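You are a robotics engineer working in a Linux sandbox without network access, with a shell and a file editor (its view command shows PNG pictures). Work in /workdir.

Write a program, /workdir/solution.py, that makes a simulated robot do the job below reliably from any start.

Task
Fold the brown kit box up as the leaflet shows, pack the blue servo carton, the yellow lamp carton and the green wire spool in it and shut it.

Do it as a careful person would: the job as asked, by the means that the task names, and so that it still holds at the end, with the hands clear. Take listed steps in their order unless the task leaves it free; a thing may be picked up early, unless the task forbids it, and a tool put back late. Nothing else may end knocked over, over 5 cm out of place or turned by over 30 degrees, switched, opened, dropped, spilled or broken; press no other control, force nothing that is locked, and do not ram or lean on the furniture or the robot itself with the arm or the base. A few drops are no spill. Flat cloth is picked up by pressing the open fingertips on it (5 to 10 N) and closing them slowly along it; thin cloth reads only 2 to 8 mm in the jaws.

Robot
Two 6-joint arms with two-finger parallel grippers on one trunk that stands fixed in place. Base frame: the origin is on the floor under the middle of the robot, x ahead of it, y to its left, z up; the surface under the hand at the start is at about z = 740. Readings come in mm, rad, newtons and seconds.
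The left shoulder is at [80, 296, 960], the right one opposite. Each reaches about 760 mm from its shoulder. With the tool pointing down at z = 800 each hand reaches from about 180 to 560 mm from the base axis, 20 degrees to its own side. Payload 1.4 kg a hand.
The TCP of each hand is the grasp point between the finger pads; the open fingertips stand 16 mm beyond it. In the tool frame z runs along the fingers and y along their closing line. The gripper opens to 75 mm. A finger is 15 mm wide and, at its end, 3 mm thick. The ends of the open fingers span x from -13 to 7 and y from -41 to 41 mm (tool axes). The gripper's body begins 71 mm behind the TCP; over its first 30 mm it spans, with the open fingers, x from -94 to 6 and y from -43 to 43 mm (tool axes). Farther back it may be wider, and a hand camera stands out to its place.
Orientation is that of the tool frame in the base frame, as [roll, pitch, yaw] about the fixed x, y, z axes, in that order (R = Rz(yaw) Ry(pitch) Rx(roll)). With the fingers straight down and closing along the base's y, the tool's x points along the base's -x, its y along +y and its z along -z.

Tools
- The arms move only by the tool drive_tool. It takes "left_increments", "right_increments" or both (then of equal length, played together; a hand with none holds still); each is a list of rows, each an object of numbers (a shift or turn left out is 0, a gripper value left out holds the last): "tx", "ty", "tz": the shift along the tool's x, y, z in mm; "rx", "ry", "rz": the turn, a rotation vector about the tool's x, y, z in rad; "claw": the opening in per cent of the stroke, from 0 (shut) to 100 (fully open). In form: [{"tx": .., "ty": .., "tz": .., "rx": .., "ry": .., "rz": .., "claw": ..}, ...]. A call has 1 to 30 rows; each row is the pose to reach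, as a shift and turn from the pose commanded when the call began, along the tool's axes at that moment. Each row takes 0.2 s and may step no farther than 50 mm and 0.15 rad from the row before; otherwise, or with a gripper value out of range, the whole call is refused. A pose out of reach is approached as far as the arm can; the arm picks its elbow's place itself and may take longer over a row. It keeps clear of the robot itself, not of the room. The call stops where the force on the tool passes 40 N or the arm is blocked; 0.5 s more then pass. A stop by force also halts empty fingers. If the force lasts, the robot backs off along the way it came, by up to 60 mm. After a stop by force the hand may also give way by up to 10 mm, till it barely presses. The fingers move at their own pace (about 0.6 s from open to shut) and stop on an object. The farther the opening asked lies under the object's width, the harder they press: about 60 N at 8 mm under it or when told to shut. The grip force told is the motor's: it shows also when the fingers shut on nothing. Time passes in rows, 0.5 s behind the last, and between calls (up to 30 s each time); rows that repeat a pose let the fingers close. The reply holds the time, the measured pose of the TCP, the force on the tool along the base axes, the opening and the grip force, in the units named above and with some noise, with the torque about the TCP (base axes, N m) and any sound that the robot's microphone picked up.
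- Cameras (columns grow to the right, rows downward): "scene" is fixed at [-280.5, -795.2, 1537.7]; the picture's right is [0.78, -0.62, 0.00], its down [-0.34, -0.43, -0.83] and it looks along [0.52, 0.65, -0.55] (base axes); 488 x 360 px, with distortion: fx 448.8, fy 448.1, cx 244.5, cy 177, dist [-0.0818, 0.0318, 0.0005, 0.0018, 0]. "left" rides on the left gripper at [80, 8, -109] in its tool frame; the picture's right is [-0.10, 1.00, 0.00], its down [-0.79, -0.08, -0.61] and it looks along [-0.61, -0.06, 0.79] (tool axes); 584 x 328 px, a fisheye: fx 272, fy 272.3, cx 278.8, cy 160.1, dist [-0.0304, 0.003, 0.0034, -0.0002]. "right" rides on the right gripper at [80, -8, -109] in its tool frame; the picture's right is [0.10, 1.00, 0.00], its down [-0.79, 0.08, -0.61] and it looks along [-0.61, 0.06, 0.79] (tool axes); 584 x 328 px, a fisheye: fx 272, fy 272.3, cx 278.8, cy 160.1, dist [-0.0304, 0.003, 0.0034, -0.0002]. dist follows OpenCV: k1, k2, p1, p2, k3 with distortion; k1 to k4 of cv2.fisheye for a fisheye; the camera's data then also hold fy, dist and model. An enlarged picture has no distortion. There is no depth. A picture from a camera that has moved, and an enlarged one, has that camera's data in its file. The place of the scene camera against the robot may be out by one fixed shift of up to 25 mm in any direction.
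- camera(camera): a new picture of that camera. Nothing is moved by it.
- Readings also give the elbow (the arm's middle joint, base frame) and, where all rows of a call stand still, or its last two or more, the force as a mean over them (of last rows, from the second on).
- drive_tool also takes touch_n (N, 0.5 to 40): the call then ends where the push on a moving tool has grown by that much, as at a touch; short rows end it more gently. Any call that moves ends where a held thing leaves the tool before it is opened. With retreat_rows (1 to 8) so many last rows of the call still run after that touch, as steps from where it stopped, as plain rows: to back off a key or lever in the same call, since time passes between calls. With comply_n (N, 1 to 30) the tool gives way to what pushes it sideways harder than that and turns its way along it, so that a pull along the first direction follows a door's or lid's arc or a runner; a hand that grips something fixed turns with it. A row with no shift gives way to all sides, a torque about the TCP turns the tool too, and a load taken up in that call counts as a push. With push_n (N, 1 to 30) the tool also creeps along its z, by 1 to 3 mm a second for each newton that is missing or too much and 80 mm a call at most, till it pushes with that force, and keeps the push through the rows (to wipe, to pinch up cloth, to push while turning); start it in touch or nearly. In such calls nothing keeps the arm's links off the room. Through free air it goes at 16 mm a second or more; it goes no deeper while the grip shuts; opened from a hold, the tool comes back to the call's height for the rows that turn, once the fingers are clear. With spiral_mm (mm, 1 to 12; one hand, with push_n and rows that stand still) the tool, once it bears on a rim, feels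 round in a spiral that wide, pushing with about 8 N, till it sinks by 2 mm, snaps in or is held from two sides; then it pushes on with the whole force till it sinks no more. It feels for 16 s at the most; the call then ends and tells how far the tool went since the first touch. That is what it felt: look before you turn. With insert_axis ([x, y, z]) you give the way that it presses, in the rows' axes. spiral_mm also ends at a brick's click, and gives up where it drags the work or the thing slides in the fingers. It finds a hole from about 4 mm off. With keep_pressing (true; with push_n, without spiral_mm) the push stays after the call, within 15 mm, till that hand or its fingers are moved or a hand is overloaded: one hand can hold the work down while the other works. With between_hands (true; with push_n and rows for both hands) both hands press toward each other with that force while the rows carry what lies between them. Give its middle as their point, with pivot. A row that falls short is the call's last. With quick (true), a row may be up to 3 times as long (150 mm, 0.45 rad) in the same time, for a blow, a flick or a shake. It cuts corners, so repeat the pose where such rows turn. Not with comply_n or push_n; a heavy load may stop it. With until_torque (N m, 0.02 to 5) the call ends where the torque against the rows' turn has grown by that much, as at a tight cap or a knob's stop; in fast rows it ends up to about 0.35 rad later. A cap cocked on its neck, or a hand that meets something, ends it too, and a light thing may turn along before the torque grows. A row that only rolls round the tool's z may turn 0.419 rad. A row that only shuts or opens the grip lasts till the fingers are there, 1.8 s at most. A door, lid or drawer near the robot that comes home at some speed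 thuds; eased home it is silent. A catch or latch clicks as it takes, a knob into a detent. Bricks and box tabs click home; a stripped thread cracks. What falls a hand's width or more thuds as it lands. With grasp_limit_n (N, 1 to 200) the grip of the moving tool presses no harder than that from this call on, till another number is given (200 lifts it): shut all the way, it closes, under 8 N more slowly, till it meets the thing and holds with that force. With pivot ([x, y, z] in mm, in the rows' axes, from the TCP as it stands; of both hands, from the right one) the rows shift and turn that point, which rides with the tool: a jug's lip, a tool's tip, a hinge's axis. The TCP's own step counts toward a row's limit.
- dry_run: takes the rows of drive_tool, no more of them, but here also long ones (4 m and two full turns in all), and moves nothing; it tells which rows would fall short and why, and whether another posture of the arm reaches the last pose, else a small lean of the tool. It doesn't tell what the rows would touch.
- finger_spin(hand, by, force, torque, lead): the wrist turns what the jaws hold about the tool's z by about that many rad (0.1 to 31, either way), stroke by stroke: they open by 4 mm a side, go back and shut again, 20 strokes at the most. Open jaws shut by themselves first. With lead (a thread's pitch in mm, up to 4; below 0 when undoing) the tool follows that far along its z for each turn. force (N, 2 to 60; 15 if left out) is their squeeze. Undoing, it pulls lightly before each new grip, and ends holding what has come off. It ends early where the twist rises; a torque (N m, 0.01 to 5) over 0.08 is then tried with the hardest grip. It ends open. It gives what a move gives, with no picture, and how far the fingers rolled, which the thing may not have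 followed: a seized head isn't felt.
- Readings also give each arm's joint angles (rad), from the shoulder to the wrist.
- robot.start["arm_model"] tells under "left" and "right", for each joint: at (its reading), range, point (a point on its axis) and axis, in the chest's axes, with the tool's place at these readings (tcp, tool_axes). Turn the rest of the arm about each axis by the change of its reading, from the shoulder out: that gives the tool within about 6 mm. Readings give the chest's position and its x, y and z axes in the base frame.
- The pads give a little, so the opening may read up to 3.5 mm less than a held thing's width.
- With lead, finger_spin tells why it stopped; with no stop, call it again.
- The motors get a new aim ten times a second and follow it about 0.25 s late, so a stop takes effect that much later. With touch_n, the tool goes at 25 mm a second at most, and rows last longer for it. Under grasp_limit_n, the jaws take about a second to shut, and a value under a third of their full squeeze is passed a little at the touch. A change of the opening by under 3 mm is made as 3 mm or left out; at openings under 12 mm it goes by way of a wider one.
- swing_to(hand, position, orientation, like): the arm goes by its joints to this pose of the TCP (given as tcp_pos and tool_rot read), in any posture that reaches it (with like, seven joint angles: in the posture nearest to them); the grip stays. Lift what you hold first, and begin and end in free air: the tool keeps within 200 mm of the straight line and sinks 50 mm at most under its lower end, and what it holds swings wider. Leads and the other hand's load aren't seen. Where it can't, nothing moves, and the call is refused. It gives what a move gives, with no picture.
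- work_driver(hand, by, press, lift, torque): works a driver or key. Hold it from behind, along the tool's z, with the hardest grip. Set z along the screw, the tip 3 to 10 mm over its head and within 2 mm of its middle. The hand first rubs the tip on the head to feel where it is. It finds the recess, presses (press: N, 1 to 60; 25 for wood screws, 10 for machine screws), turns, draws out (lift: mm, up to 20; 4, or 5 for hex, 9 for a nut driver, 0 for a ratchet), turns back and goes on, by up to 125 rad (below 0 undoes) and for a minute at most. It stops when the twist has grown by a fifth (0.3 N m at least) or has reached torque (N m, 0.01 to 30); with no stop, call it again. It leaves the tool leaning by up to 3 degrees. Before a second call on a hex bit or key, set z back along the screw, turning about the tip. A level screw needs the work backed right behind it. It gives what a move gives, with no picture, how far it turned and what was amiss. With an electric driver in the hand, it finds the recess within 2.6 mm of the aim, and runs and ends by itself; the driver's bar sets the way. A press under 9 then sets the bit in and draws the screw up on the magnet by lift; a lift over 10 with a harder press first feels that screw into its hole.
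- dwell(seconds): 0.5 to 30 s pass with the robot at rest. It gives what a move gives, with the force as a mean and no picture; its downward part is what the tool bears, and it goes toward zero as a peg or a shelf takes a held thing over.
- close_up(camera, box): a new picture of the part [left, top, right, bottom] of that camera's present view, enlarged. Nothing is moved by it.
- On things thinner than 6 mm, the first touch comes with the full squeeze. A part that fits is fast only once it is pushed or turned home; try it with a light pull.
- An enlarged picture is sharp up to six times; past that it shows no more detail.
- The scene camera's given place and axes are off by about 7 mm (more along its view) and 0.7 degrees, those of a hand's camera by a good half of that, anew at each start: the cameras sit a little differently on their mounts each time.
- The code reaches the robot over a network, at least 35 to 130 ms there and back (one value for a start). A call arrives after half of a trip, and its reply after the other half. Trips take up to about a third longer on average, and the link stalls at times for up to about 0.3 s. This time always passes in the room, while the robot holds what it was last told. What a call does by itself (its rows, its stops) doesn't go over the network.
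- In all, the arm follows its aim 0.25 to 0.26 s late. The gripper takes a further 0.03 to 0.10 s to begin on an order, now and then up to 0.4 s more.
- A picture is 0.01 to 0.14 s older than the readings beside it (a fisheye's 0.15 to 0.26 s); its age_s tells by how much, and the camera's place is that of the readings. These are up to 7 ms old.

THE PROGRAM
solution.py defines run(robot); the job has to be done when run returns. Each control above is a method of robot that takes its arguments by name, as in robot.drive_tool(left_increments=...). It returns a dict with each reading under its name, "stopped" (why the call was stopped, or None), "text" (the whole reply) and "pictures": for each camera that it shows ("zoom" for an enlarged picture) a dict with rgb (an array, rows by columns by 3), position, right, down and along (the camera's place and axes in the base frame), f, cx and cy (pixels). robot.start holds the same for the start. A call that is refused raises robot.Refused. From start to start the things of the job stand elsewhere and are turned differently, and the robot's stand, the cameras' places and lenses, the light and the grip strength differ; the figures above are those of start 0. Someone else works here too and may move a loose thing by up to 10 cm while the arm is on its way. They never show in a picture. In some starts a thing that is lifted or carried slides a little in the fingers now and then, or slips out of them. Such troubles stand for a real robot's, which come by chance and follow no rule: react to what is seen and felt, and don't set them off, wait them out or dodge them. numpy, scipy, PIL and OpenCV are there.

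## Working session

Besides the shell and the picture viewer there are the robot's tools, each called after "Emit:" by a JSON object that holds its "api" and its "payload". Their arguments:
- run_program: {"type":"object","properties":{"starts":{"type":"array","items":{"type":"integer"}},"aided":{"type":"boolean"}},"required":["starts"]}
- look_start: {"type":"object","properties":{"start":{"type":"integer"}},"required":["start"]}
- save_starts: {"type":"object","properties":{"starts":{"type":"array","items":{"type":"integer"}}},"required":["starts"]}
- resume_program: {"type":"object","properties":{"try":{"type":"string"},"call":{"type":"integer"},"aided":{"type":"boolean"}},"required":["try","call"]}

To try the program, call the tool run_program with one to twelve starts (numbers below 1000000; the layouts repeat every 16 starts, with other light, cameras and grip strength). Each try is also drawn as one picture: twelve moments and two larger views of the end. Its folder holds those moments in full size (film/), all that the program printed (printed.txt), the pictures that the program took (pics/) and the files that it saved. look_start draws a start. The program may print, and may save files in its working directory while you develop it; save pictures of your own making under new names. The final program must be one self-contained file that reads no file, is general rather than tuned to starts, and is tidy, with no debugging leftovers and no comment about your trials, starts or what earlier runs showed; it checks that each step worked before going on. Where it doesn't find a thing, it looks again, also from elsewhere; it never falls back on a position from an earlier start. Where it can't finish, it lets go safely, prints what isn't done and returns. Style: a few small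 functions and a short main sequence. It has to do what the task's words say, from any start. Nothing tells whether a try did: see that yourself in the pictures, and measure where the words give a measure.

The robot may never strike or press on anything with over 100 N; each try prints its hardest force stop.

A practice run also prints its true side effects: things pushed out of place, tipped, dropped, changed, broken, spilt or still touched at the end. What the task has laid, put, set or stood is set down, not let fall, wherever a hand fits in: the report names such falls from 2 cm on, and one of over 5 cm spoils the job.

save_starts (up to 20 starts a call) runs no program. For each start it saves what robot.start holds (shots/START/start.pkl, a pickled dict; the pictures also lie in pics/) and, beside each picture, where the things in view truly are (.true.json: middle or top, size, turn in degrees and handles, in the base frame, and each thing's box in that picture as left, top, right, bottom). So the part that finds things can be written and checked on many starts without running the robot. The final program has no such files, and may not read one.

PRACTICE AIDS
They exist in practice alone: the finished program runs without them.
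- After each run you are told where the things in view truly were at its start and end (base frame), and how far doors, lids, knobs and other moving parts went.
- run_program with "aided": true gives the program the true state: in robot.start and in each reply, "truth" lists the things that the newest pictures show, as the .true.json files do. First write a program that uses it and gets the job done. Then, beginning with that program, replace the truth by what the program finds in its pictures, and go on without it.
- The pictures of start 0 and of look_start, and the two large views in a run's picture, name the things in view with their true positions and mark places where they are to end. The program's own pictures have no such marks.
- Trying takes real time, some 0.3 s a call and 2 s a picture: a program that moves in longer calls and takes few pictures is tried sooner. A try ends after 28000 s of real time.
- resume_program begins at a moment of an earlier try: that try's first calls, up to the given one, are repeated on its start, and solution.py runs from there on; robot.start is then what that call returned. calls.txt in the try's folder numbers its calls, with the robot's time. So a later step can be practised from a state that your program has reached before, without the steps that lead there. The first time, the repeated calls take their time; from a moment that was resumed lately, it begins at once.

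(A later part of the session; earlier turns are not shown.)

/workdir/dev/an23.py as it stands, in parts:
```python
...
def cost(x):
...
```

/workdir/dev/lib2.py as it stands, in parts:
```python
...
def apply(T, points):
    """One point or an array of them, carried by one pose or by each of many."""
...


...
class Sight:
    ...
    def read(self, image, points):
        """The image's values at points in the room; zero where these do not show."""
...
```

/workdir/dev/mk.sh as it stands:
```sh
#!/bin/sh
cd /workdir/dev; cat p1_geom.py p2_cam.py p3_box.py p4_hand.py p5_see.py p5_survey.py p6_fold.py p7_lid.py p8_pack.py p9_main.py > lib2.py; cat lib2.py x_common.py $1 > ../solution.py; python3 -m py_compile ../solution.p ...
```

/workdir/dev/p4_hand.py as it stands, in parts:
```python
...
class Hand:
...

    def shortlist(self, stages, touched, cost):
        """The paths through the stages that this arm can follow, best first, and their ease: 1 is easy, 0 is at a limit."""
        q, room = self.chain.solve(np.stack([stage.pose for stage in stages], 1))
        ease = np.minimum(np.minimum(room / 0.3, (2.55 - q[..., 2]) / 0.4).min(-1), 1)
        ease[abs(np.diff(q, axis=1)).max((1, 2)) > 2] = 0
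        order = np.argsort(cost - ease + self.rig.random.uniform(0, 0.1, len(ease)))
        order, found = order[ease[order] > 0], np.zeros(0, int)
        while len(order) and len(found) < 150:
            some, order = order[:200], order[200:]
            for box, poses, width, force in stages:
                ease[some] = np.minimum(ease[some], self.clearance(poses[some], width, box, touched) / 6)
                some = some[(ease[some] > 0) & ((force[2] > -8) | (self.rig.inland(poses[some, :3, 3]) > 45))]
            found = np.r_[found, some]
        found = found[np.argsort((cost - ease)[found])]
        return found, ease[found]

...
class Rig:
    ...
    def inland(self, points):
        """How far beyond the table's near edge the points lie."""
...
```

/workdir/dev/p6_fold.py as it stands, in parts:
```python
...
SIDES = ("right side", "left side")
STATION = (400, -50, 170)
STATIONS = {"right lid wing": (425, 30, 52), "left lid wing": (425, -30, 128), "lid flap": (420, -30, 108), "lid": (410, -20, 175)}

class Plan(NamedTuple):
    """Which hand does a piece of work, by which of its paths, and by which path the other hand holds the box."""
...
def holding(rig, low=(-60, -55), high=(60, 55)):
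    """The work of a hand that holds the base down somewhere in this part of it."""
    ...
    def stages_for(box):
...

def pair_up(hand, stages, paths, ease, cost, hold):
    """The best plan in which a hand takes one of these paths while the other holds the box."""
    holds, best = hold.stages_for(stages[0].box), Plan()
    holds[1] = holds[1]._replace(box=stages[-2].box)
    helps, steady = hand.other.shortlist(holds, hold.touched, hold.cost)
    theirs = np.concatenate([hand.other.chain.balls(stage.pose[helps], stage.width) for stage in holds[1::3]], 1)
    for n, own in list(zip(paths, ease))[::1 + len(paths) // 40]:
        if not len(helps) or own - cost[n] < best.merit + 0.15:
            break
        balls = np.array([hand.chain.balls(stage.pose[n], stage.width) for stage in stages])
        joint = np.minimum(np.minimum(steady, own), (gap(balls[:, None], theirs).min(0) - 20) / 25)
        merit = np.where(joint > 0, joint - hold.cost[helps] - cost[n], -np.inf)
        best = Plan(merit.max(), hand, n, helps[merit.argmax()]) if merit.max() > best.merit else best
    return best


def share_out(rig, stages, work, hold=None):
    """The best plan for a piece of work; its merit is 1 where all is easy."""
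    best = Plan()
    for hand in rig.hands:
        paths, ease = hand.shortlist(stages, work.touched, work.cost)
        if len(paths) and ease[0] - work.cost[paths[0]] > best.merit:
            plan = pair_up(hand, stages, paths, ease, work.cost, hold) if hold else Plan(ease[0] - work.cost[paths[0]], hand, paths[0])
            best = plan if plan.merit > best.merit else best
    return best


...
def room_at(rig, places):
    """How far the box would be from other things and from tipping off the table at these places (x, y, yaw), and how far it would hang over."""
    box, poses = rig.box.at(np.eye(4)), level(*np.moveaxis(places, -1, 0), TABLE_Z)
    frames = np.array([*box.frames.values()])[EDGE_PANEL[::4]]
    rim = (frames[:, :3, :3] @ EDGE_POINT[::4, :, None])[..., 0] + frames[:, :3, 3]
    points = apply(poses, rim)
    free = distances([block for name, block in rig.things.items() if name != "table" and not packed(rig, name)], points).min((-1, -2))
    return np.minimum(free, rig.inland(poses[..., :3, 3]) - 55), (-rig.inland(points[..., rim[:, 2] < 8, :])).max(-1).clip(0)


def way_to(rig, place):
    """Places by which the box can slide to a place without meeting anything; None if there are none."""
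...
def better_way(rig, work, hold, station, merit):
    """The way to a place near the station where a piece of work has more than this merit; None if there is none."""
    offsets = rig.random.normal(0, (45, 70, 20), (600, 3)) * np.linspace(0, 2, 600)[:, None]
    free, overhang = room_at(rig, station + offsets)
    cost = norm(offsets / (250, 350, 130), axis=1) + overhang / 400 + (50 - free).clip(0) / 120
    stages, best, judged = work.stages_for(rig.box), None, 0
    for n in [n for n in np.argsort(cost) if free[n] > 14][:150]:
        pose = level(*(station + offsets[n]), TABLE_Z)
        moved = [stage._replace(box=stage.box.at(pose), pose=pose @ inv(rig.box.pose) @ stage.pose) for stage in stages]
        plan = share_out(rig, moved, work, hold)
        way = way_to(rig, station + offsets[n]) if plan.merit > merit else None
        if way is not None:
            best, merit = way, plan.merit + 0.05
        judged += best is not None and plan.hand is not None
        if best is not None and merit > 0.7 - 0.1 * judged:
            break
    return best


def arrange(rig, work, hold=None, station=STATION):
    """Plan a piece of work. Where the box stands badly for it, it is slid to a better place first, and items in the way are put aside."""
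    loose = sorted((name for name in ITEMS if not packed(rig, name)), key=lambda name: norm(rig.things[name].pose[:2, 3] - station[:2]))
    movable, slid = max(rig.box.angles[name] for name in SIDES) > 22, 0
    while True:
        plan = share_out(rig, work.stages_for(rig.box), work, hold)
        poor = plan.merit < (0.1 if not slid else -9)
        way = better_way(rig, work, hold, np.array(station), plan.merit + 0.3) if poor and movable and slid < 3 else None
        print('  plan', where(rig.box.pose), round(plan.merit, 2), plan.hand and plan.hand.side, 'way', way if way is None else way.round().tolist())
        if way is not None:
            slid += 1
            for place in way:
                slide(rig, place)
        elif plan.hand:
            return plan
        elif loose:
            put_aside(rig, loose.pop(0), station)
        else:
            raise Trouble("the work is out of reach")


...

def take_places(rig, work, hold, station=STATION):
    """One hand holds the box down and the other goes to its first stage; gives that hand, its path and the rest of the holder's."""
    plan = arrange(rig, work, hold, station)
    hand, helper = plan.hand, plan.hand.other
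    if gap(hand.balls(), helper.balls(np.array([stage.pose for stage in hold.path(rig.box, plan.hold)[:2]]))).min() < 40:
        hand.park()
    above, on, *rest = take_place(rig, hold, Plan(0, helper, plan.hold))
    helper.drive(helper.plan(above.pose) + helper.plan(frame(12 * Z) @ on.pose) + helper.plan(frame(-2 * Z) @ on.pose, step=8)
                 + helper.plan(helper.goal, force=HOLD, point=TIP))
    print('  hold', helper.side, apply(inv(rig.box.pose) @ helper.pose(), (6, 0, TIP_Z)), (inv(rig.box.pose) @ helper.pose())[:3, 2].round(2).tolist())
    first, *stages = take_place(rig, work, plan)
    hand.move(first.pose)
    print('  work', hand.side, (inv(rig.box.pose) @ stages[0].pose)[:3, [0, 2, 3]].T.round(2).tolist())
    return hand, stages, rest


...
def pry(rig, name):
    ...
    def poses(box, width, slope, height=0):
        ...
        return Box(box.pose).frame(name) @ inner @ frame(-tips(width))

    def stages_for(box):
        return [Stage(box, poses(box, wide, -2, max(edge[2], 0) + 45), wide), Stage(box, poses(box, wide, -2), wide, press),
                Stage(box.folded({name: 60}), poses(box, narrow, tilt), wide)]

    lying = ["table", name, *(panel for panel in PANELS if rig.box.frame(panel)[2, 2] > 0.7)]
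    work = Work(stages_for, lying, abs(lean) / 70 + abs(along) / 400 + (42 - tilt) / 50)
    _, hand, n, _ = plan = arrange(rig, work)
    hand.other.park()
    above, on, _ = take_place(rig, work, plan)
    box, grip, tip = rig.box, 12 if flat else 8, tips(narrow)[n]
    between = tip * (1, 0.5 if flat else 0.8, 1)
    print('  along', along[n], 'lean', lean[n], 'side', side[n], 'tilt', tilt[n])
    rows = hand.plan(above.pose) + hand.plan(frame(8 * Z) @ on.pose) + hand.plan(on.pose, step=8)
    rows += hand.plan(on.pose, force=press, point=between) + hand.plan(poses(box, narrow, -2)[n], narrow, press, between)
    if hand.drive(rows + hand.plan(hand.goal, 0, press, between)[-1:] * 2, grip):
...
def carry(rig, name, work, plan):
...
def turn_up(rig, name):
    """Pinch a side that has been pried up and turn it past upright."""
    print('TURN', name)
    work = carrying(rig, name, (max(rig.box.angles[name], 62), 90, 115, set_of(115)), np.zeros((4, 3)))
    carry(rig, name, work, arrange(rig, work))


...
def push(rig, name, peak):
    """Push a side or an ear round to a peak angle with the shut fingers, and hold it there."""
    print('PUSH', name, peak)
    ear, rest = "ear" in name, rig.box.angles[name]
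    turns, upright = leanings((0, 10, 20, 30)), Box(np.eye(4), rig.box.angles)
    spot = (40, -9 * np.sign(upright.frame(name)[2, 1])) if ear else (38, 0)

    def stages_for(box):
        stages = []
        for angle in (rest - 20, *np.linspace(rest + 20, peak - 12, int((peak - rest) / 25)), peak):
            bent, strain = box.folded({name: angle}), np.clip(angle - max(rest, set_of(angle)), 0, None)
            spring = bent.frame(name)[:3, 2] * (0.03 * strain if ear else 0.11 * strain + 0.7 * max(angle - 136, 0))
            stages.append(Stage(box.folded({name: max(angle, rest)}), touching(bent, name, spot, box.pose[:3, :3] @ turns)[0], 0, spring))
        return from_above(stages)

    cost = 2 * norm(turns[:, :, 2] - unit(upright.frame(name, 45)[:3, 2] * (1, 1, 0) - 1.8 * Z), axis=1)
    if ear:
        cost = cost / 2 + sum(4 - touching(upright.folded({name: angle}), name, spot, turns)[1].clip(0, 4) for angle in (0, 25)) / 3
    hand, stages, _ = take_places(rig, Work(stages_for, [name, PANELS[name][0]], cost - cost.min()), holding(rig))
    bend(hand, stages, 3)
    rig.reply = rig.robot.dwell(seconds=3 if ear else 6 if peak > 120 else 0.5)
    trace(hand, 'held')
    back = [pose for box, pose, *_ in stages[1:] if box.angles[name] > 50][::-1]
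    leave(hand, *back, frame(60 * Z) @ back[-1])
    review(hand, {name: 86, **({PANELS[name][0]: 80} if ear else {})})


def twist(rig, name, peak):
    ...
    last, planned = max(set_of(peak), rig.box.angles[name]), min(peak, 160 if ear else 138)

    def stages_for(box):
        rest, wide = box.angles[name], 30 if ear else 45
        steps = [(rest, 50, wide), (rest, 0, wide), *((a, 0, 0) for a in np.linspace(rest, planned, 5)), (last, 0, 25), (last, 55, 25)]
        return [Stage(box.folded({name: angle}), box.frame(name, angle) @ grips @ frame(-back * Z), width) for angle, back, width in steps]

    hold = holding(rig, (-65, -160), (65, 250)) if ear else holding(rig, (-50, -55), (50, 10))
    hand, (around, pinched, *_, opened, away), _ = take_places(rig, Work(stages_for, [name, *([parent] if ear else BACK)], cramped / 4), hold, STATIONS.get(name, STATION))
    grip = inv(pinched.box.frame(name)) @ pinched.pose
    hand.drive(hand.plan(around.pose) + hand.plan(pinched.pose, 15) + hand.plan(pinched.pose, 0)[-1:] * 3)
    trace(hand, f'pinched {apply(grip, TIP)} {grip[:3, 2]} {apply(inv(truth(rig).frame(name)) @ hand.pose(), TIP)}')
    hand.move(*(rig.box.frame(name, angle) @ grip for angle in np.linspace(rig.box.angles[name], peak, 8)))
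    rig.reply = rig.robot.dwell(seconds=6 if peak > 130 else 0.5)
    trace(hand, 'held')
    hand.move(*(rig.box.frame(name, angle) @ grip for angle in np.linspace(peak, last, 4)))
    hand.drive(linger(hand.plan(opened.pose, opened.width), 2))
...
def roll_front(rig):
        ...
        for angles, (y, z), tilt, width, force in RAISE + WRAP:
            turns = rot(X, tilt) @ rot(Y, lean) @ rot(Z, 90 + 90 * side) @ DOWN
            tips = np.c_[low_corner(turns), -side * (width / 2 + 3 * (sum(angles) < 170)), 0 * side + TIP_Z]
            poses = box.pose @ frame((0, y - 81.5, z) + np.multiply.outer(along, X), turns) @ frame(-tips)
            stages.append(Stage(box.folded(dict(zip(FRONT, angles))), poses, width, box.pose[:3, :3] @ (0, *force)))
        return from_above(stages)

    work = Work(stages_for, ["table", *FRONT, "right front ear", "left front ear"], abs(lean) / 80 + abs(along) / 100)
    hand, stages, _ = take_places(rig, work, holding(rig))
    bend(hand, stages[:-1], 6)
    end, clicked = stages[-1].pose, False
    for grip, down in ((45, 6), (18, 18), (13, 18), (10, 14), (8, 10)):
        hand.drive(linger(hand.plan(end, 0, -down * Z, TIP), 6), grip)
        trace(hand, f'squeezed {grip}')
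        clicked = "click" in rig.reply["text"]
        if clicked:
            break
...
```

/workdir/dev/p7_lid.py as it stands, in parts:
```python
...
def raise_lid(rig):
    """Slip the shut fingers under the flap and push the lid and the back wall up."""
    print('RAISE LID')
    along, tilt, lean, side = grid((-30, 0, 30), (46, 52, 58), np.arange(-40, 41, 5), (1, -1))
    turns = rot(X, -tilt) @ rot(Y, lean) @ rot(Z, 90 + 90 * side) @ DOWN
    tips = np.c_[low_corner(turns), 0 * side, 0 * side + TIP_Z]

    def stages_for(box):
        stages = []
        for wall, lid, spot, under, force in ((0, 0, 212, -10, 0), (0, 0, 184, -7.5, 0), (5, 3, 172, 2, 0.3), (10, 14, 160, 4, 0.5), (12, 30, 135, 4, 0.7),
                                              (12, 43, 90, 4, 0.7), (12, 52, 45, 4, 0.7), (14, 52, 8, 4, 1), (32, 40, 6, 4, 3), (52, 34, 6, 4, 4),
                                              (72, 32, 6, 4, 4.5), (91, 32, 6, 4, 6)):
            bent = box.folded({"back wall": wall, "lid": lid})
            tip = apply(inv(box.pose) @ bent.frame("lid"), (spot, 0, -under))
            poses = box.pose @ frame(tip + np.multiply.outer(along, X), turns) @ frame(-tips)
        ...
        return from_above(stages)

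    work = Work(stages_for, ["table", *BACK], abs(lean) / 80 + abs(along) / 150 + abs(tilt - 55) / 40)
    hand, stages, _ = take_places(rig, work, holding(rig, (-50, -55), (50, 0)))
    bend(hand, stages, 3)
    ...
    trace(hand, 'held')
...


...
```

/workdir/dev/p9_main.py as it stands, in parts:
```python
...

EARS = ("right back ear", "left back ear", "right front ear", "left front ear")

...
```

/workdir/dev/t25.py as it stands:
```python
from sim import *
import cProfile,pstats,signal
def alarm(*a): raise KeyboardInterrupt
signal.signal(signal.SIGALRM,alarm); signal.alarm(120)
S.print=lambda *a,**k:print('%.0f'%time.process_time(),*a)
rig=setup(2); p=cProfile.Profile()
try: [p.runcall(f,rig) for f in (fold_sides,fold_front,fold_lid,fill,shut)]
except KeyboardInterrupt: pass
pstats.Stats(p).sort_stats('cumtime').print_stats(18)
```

```bash
cd /workdir/dev; export OMP_NUM_THREADS=1; cat > ed.py <<'EOF'
def sub(f,*pairs):
    s=open(f).read()
    for a,b in pairs:
        assert a in s,(f,a)
        s=s.replace(a,b)
    open(f,'w').write(s)
def cut(f,start,end,new=''):
    s=open(f).read(); i=s.index(start); j=s.index(end,i) if end else len(s)
    open(f,'w').write(s[:i]+new+s[j:])
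EOF
python - <<'EOF'
from ed import *
sub('p4_hand.py',('def shortlist(self, stages, touched, cost):','def shortlist(self, stages, touched, cost, least=-np.inf):'),
('''best first, and their ease: 1 is easy, 0 is at a limit."""''','''best first, and their ease: 1 is easy, 0 is at a limit.

        Their ease less their cost is above the least."""'''),
('order, found = order[ease[order] > 0], np.zeros(0, int)','floor = np.maximum(0, least + cost)\n        order, found = order[(ease > floor)[order]], np.zeros(0, int)'),
('''                some = some[(ease[some] > 0) & (''','''                some = some[(ease > floor)[some] & ('''),
('''            for box, poses, width, force in stages:
''','''            for box, poses, width, force in stages:
                if not len(some):
                    break
'''))
sub('p6_fold.py',
('''def pair_up(hand, stages, paths, ease, cost, hold):
    """The best plan in which a hand takes one of these paths while the other holds the box."""
    holds, best = hold.stages_for(stages[0].box), Plan()''','''def pair_up(hand, stages, paths, ease, cost, hold, best):
    """The best plan so far, or a better one in which a hand takes one of these paths while the other holds the box."""
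    holds = hold.stages_for(stages[0].box)'''),
('own - cost[n] < best.merit + 0.15:','own - cost[n] < best.merit + 0.05:'),
('''def share_out(rig, stages, work, hold=None):
    """The best plan for a piece of work; its merit is 1 where all is easy."""
    best = Plan()
    for hand in rig.hands:
        paths, ease = hand.shortlist(stages, work.touched, work.cost)
        if len(paths) and ease[0] - work.cost[paths[0]] > best.merit:
            plan = pair_up(hand, stages, paths, ease, work.cost, hold) if hold else Plan(ease[0] - work.cost[paths[0]], hand, paths[0])
            best = plan if plan.merit > best.merit else best
    return best''','''def share_out(rig, stages, work, hold=None, least=-np.inf):
    """The best plan for a piece of work, with more than the least merit; it is 1 where all is easy. With none, it names no hand."""
    best = Plan(least)
    for hand in rig.hands:
        paths, ease = hand.shortlist(stages, work.touched, work.cost, best.merit)
        if len(paths):
            best = pair_up(hand, stages, paths, ease, work.cost, hold, best) if hold else Plan(ease[0] - work.cost[paths[0]], hand, paths[0])
    return best'''),
('rig.inland(poses[..., :3, 3]) - 55)','rig.inland(apply(poses, (-40 * Y, 60 * Y))).min(-1) - 25)'),
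('overhang / 400','overhang / 800'),
('''        plan = share_out(rig, moved, work, hold)
        way = way_to(rig, station + offsets[n]) if plan.merit > merit else None
        if way is not None:
            best, merit = way, plan.merit + 0.05
        judged += best is not None and plan.hand is not None
        if best is not None and merit > 0.7 - 0.1 * judged:
            break''','''        plan = share_out(rig, moved, work, hold, max(merit, -1.5))
        way = way_to(rig, station + offsets[n]) if plan.hand else None
        if way is not None:
            best, merit = way, plan.merit + 0.1
        if best is not None and merit > 0.5 - judged / 80:
            break'''),
('''    stages, best, judged = work.stages_for(rig.box), None, 0
    for n in [n for n in np.argsort(cost) if free[n] > 14][:150]:''','''    stages, best = work.stages_for(rig.box), None
    for judged, n in enumerate([n for n in np.argsort(cost) if free[n] > 14][:200]):'''),
('poor = plan.merit < (0.1 if not slid else -9)','poor = plan.merit < (-0.3 if not slid else -9)'),
('''STATION = (400, -50, 170)
STATIONS = {''','''STATIONS = {"right side": (410, -60, 155), "left side": (380, -60, 150), "left back ear": (380, -60, 155), "right front ear": (410, -60, 155),
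            "right back ear": (410, -40, 192), "left front ear": (375, -40, 197), "inner wall": (400, -40, 180), "back wall": (400, -10, 180),
            '''),
('def arrange(rig, work, hold=None, station=STATION):','def arrange(rig, work, hold, station):'),
('def take_places(rig, work, hold, station=STATION):','def take_places(rig, work, hold, station):'),
('= plan = arrange(rig, work)','= plan = arrange(rig, work, None, STATIONS[name if name in SIDES else "inner wall"])'),
('carry(rig, name, work, arrange(rig, work))','carry(rig, name, work, arrange(rig, work, None, STATIONS[name]))'),
('cost - cost.min()), holding(rig))','cost - cost.min()), holding(rig), STATIONS[name])'),
('STATIONS.get(name, STATION)','STATIONS[name]'),
('take_places(rig, work, holding(rig))','take_places(rig, work, holding(rig), STATIONS["inner wall"])'))
sub('p7_lid.py',('holding(rig, (-50, -55), (50, 0)))','holding(rig, (-50, -55), (50, 0)), STATIONS["back wall"])'))
sub('p9_main.py',('EARS = ("right back ear", "left back ear", "right front ear", "left front ear")','EARS = ("left back ear", "right front ear", "right back ear", "left front ear")'))
EOF
./mk.sh x24.py; sed -i 's/signal.alarm(120)/signal.alarm(400)/; s/print_stats(18)/print_stats(14)/' t25.py; (timeout 450 python sim.py 0 > o1.txt 2>&1 &); python t25.py 2>&1 | grep -v -E "along|hold|work" | cut -c1-150 | tail -130; cat o1.txt
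```

```text
1 PRY right side
1   plan (414,-106,198) 0.62 right way None
1 PRY right side
1   plan (414,-106,198) 0.62 right way None
2 PRY right side
2   plan (414,-106,198) 0.64 right way None
2 TURN right side
2   plan (414,-106,198) 0.29 left way None
2 PUSH right side 147
5   plan (414,-106,198) -0.28 right way None
6 PRY left side
6   plan (414,-106,198) 0.43 left way None
7 PRY left side
7   plan (414,-106,198) 0.43 left way None
7 PRY left side
7   plan (414,-106,198) 0.43 left way None
8 TURN left side
10   plan (414,-106,198) -inf None way [[385.0, -86.0, 150.0]]
10 SLIDE [-29.  20. -48.] right side right 0.96
10   plan (385,-86,150) 0.03 right way None
11 PUSH left side 147
11   plan (385,-86,150) 0.59 right way None
12 PUSH left back ear 160
12   plan (385,-86,150) 0.86 right way None
13 PUSH right front ear 160
13   plan (385,-86,150) 0.94 left way None
14 PUSH right back ear 160
18   plan (385,-86,150) -3.16 right way [[412.0, -66.0, 193.0]]
18 SLIDE [27. 20. 43.] right side left 0.95
21   plan (412,-66,193) 0.33 right way None
22 PUSH left front ear 160
24   plan (412,-66,193) -1.13 left way [[378.0, -67.0, 196.0]]
25 SLIDE [-35.  -1.   2.] right side left 0.96
26   plan (378,-67,196) 0.27 left way None
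27 PUSH right side 95
28   plan (378,-67,196) 0.11 right way None
29 PUSH left side 95
30   plan (378,-67,196) -0.14 right way None
30 PRY inner wall
30   plan (378,-67,196) 0.88 right way None
35 PRY inner wall
35   plan (378,-67,196) 0.87 right way None
35 PRY inner wall
35   plan (378,-67,196) 0.86 right way None
36 ROLL
41   plan (378,-67,196) -0.08 left way None
42 PRY lid flap
42   plan (378,-67,196) 1.0 right way None
42 PRY lid flap
42   plan (378,-67,196) 1.0 right way None
42 PRY lid flap
42   plan (378,-67,196) 1.0 right way None
42 RAISE LID
42   plan (378,-67,196) -0.26 right way None
43 TWIST right lid wing 156
84   plan (378,-67,196) -inf None way [[419.0, 4.0, 47.0]]
84 SLIDE [ 14.  24. -49.] right side left 0.98
85 SLIDE [ 14.  24. -49.] right side left 0.97
86 SLIDE [ 14.  24. -49.] left side right 0.96
87   plan (419,4,47) -0.96 left way None
87 TWIST left lid wing 156
91   plan (419,4,47) -inf None way [[425.0, -30.0, 128.0]]
91 SLIDE [  3. -17.  40.] left side right 0.97
92 SLIDE [  3. -17.  40.] right side left 0.94
93   plan (425,-30,128) -0.16 right way None
93 TWIST lid flap 115
96   plan (425,-30,128) -0.02 left way None
97   plan (425,-30,128) -inf None way [[410.0, -20.0, 175.0]]
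97 SLIDE [-15.  10.  47.] right side left 0.95
98   plan (410,-20,175) 0.79 right way None
98 TRANSFER blue servo carton 0.38 left ([0.06, -0.03, -1.0], '(442,-48,248)')
99 TRANSFER yellow lamp carton 0.21 left ([-0.54, 0.02, -0.84], '(376,-30,75)')
100 TRANSFER green wire spool -inf left False
100 TRANSFER green wire spool 0.91 left ([0.01, 0.01, -1.0], '(462,304,159)')
100 TRANSFER green wire spool -1.37 left ([-0.05, -0.02, -1.0], '(427,16,85)')
100 SHUT
101   plan (410,-20,175) 0.79 right way None
         10643110 function calls (10637360 primitive calls) in 107.133 seconds

   Ordered by: cumulative time
   List reduced from 381 to 14 due to restriction <14>

   ncalls  tottime  percall  cumtime  percall filename:lineno(function)


0  PRrs:0.7r PRrs:0.7r PRrs:0.7r TUrs:0.5r PUrs:0.8l PRls:0.6r PRls:0.6r PRls:0.6r TUls:X>[380,-60,150]~:0.1r PUls:0.3r PUlbe:0.9r PUrfe:0.8l PUrbe:X>[411,-43,191]~:0.0r PUlfe:-0.9l>[375,-40,197]~:0.2l PUrs:0.3r PUls:0.0l PRiw:0.8r PRiw:0.8r PRiw:0.8r RO:0.2l PRlf:1.0r PRlf:1.0r PRlf:1.0r RAL:-0.2r TWrlw:X>[425,30,52]~~~:-0.7l TWllw:X>[425,-30,128]~~:-0.2r TWlf:-0.2l:X>[410,-20,175]~:0.8r Tb0.35 Ty-0.0 Tg-inf Tg-0.44 Tg-inf Tg0.86 Tg-inf Tg0.9 Tg-inf Tg0.91 Tg-inf Tg0.92 Tg-inf Tg0.91 Tg-inf Tg0.9 !FAIL packing the green wire spool! MARK end t870 cpu91
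```

```bash
cd /workdir/dev; ls -la; wc -l p*.py x_common.py x24.py sim.py; cat mk.sh; cat x24.py
```

```text
total 25212
drwxr-xr-x 2 agent agent     4096 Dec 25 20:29 .
drwxr-xr-x 9 agent agent     4096 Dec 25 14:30 ..
-rw-r--r-- 1 agent agent      480 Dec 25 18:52 a.out
-rw-r--r-- 1 agent agent     1134 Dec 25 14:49 an10.py
-rw-r--r-- 1 agent agent     1358 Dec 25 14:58 an11.py
-rw-r--r-- 1 agent agent      820 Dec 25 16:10 an12.py
-rw-r--r-- 1 agent agent     1188 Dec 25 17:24 an13.py
-rw-r--r-- 1 agent agent     2924 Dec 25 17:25 an14.py
-rw-r--r-- 1 agent agent      860 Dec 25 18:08 an15.py
-rw-r--r-- 1 agent agent      867 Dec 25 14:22 an2.py
-rw-r--r-- 1 agent agent     1151 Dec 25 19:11 an20.py
-rw-r--r-- 1 agent agent     2009 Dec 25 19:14 an21.py
-rw-r--r-- 1 agent agent      614 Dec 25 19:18 an22.py
-rw-r--r-- 1 agent agent     1397 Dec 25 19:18 an23.py
-rw-r--r-- 1 agent agent     1422 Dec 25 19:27 an24.py
-rw-r--r-- 1 agent agent     1130 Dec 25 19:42 an25.py
-rw-r--r-- 1 agent agent      518 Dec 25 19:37 an26.py
-rw-r--r-- 1 agent agent     1601 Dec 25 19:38 an27.py
-rw-r--r-- 1 agent agent     1346 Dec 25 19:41 an28.py
-rw-r--r-- 1 agent agent     1339 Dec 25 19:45 an29.py
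-rw-r--r-- 1 agent agent     1925 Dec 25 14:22 an3.py
-rw-r--r-- 1 agent agent      667 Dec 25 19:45 an30.py
-rw-r--r-- 1 agent agent     1206 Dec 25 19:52 an31.py
-rw-r--r-- 1 agent agent      248 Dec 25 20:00 an32.py
-rw-r--r-- 1 agent agent     1153 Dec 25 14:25 an4.py
-rw-r--r-- 1 agent agent      575 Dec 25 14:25 an5.py
-rw-r--r-- 1 agent agent     3102 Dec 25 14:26 an6.py
-rw-r--r-- 1 agent agent     3111 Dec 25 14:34 an7.py
-rw-r--r-- 1 agent agent     2279 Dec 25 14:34 an8.py
-rw-r--r-- 1 agent agent      898 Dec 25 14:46 an9.py
-rw-r--r-- 1 agent agent      480 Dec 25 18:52 b.out
-rwxr-xr-x 1 agent agent       93 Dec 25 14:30 build.sh
-rw-r--r-- 1 agent agent    92566 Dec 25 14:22 cal0.pkl
-rw-r--r-- 1 agent agent    57435 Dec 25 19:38 cal1.pkl
-rw-r--r-- 1 agent agent     2558 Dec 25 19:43 cal_057_start1.pkl
-rw-r--r-- 1 agent agent     2558 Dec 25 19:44 cal_057_start13.pkl
-rw-r--r-- 1 agent agent     2558 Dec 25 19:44 cal_057_start4.pkl
-rw-r--r-- 1 agent agent     2558 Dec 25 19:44 cal_057_start6.pkl
-rwxr-xr-x 1 agent agent      228 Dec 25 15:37 call.sh
-rw-r--r-- 1 agent agent      284 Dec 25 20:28 ed.py
-rw-r--r-- 1 agent agent     1938 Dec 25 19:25 fake.py
-rwxr-xr-x 1 agent agent      107 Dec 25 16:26 last.sh
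-rw-r--r-- 1 agent agent      754 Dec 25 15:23 layouts.py
-rw-r--r-- 1 agent agent     2714 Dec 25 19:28 leaflets.pkl
-rw-r--r-- 1 agent agent    13831 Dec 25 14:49 lib.py
-rw-r--r-- 1 agent agent    95108 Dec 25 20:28 lib2.py
-rwxr-xr-x 1 agent agent      179 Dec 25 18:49 lid.sh
-rw-r--r-- 1 agent agent      647 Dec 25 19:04 logs.py
-rwxr-xr-x 1 agent agent      232 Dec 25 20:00 mk.sh
-rw-r--r-- 1 agent agent      559 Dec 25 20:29 o1.txt
-rw-r--r-- 1 agent agent      532 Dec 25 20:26 o2.txt
-rw-r--r-- 1 agent agent    11374 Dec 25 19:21 old_p4_055.py
-rw-r--r-- 1 agent agent    12115 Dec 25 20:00 old_p4_058.py
-rw-r--r-- 1 agent agent     4736 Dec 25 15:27 old_p4_hand.py
-rw-r--r-- 1 agent agent     7820 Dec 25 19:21 old_p5_a.py
-rw-r--r-- 1 agent agent    15125 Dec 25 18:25 old_p6_048.py
-rw-r--r-- 1 agent agent    16145 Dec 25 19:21 old_p6_055.py
-rw-r--r-- 1 agent agent    16145 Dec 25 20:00 old_p6_058.py
-rw-r--r-- 1 agent agent    14573 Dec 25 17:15 old_p6_block.py
-rw-r--r-- 1 agent agent     8838 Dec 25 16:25 old_p6_pad.py
-rw-r--r-- 1 agent agent     9656 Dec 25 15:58 old_p6_pry.py
-rw-r--r-- 1 agent agent     7975 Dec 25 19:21 old_p7_055.py
-rw-r--r-- 1 agent agent     7975 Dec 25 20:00 old_p7_058.py
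-rw-r--r-- 1 agent agent    14360 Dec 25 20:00 old_see_058.py
-rw-r--r-- 1 agent agent     9988 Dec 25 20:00 old_survey_058.py
-rw-r--r-- 1 agent agent     5644 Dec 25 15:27 old_x_common.py
-rw-r--r-- 1 agent agent 23401202 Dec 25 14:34 outline.pkl
-rw-r--r-- 1 agent agent     9093 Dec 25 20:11 p1_geom.py
-rw-r--r-- 1 agent agent     5069 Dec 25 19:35 p2_cam.py
-rw-r--r-- 1 agent agent     4030 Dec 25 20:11 p3_box.py
-rw-r--r-- 1 agent agent    12427 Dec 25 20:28 p4_hand.py
-rw-r--r-- 1 agent agent    15291 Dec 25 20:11 p5_see.py
-rw-r--r-- 1 agent agent    10043 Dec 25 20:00 p5_survey.py
-rw-r--r-- 1 agent agent    24195 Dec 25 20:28 p6_fold.py
-rw-r--r-- 1 agent agent     5829 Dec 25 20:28 p7_lid.py
-rw-r--r-- 1 agent agent     6550 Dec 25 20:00 p8_pack.py
-rw-r--r-- 1 agent agent     2581 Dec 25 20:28 p9_main.py
-rw-r--r-- 1 agent agent     2018 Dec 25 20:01 sim.py
-rw-r--r-- 1 agent agent  1393082 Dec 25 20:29 sim_0.pkl
-rw-r--r-- 1 agent agent     5730 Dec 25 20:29 sim_0.txt
-rw-r--r-- 1 agent agent      761 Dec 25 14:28 t1.py
-rw-r--r-- 1 agent agent      593 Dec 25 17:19 t10.py
-rw-r--r-- 1 agent agent     1194 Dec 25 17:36 t11.py
-rw-r--r-- 1 agent agent      697 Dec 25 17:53 t12.py
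-rw-r--r-- 1 agent agent      890 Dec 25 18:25 t13.py
-rw-r--r-- 1 agent agent     1093 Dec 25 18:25 t14.py
-rw-r--r-- 1 agent agent     1334 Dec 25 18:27 t15.py
-rw-r--r-- 1 agent agent     1167 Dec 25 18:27 t16.py
-rw-r--r-- 1 agent agent      580 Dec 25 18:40 t17.py
-rw-r--r-- 1 agent agent     1491 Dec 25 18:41 t18.py
-rw-r--r-- 1 agent agent      675 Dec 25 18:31 t19.py
-rw-r--r-- 1 agent agent      514 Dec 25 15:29 t2.py
-rw-r--r-- 1 agent agent     2159 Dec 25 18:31 t20.py
-rw-r--r-- 1 agent agent      594 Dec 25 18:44 t21.out
-rw-r--r-- 1 agent agent      835 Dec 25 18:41 t21.py
-rw-r--r-- 1 agent agent      258 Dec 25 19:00 t22.py
-rw-r--r-- 1 agent agent      720 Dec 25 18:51 t23.py
-rw-r--r-- 1 agent agent      872 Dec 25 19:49 t24.py
-rw-r--r-- 1 agent agent      397 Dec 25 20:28 t25.py
-rw-r--r-- 1 agent agent     1187 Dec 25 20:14 t26.py
-rw-r--r-- 1 agent agent      881 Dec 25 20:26 t27.py
-rw-r--r-- 1 agent agent      920 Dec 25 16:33 t3.py
-rw-r--r-- 1 agent agent      838 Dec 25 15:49 t4.py
-rw-r--r-- 1 agent agent     1263 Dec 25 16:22 t5.py
-rw-r--r-- 1 agent agent      955 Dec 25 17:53 t6.py
-rw-r--r-- 1 agent agent     1031 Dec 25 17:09 t7.py
-rw-r--r-- 1 agent agent     1637 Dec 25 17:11 t8.py
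-rw-r--r-- 1 agent agent      735 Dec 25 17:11 t9.py
-rw-r--r-- 1 agent agent     1784 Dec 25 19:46 top.py
-rw-r--r-- 1 agent agent      742 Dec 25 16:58 tr.py
-rw-r--r-- 1 agent agent     4723 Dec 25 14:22 vis0.py
-rw-r--r-- 1 agent agent     1378 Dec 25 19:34 vw.py
-rw-r--r-- 1 agent agent     1466 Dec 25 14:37 x1.py
-rw-r--r-- 1 agent agent     1398 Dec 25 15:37 x10.py
-rw-r--r-- 1 agent agent      228 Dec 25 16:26 x11.py
-rw-r--r-- 1 agent agent     2349 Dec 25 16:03 x12.py
-rw-r--r-- 1 agent agent     1001 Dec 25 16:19 x13.py
-rw-r--r-- 1 agent agent      310 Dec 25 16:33 x14.py
-rw-r--r-- 1 agent agent       86 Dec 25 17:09 x15.py
-rw-r--r-- 1 agent agent      107 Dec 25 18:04 x16.py
-rw-r--r-- 1 agent agent     1493 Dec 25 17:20 x17.py
-rw-r--r-- 1 agent agent      976 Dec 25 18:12 x18.py
-rw-r--r-- 1 agent agent     1205 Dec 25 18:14 x19.py
-rw-r--r-- 1 agent agent     1470 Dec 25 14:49 x2.py
-rw-r--r-- 1 agent agent      896 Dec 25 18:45 x20.py
-rw-r--r-- 1 agent agent      275 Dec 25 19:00 x21.py
-rw-r--r-- 1 agent agent      734 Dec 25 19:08 x22.py
-rw-r--r-- 1 agent agent      105 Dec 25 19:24 x23.py
-rw-r--r-- 1 agent agent      250 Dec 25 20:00 x24.py
-rw-r--r-- 1 agent agent      618 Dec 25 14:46 x3.py
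-rw-r--r-- 1 agent agent      791 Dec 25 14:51 x4.py
-rw-r--r-- 1 agent agent     2140 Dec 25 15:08 x5.py
-rw-r--r-- 1 agent agent     1690 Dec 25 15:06 x6.py
-rw-r--r-- 1 agent agent     1833 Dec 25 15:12 x7.py
-rw-r--r-- 1 agent agent     1945 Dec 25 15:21 x8.py
-rw-r--r-- 1 agent agent      169 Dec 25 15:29 x9.py
-rw-r--r-- 1 agent agent     4610 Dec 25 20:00 x_common.py
   191 p1_geom.py
   107 p2_cam.py
    78 p3_box.py
   237 p4_hand.py
   295 p5_see.py
   187 p5_survey.py
   429 p6_fold.py
    99 p7_lid.py
   115 p8_pack.py
    75 p9_main.py
    71 x_common.py
     5 x24.py
    39 sim.py
  1928 total
#!/bin/sh
cd /workdir/dev; cat p1_geom.py p2_cam.py p3_box.py p4_hand.py p5_see.py p5_survey.py p6_fold.py p7_lid.py p8_pack.py p9_main.py > lib2.py; cat lib2.py x_common.py $1 > ../solution.py; python3 -m py_compile ../solution.py
def main(robot):
    rig=new_rig(robot); survey(rig); print('edge',where(rig.edge)); mark(rig,'surveyed')
    for step in (fold_sides,fold_front,fold_lid,fill,shut): step(rig)
    for hand in rig.hands: hand.park()
    print('DONE',show(truth(rig)))
```

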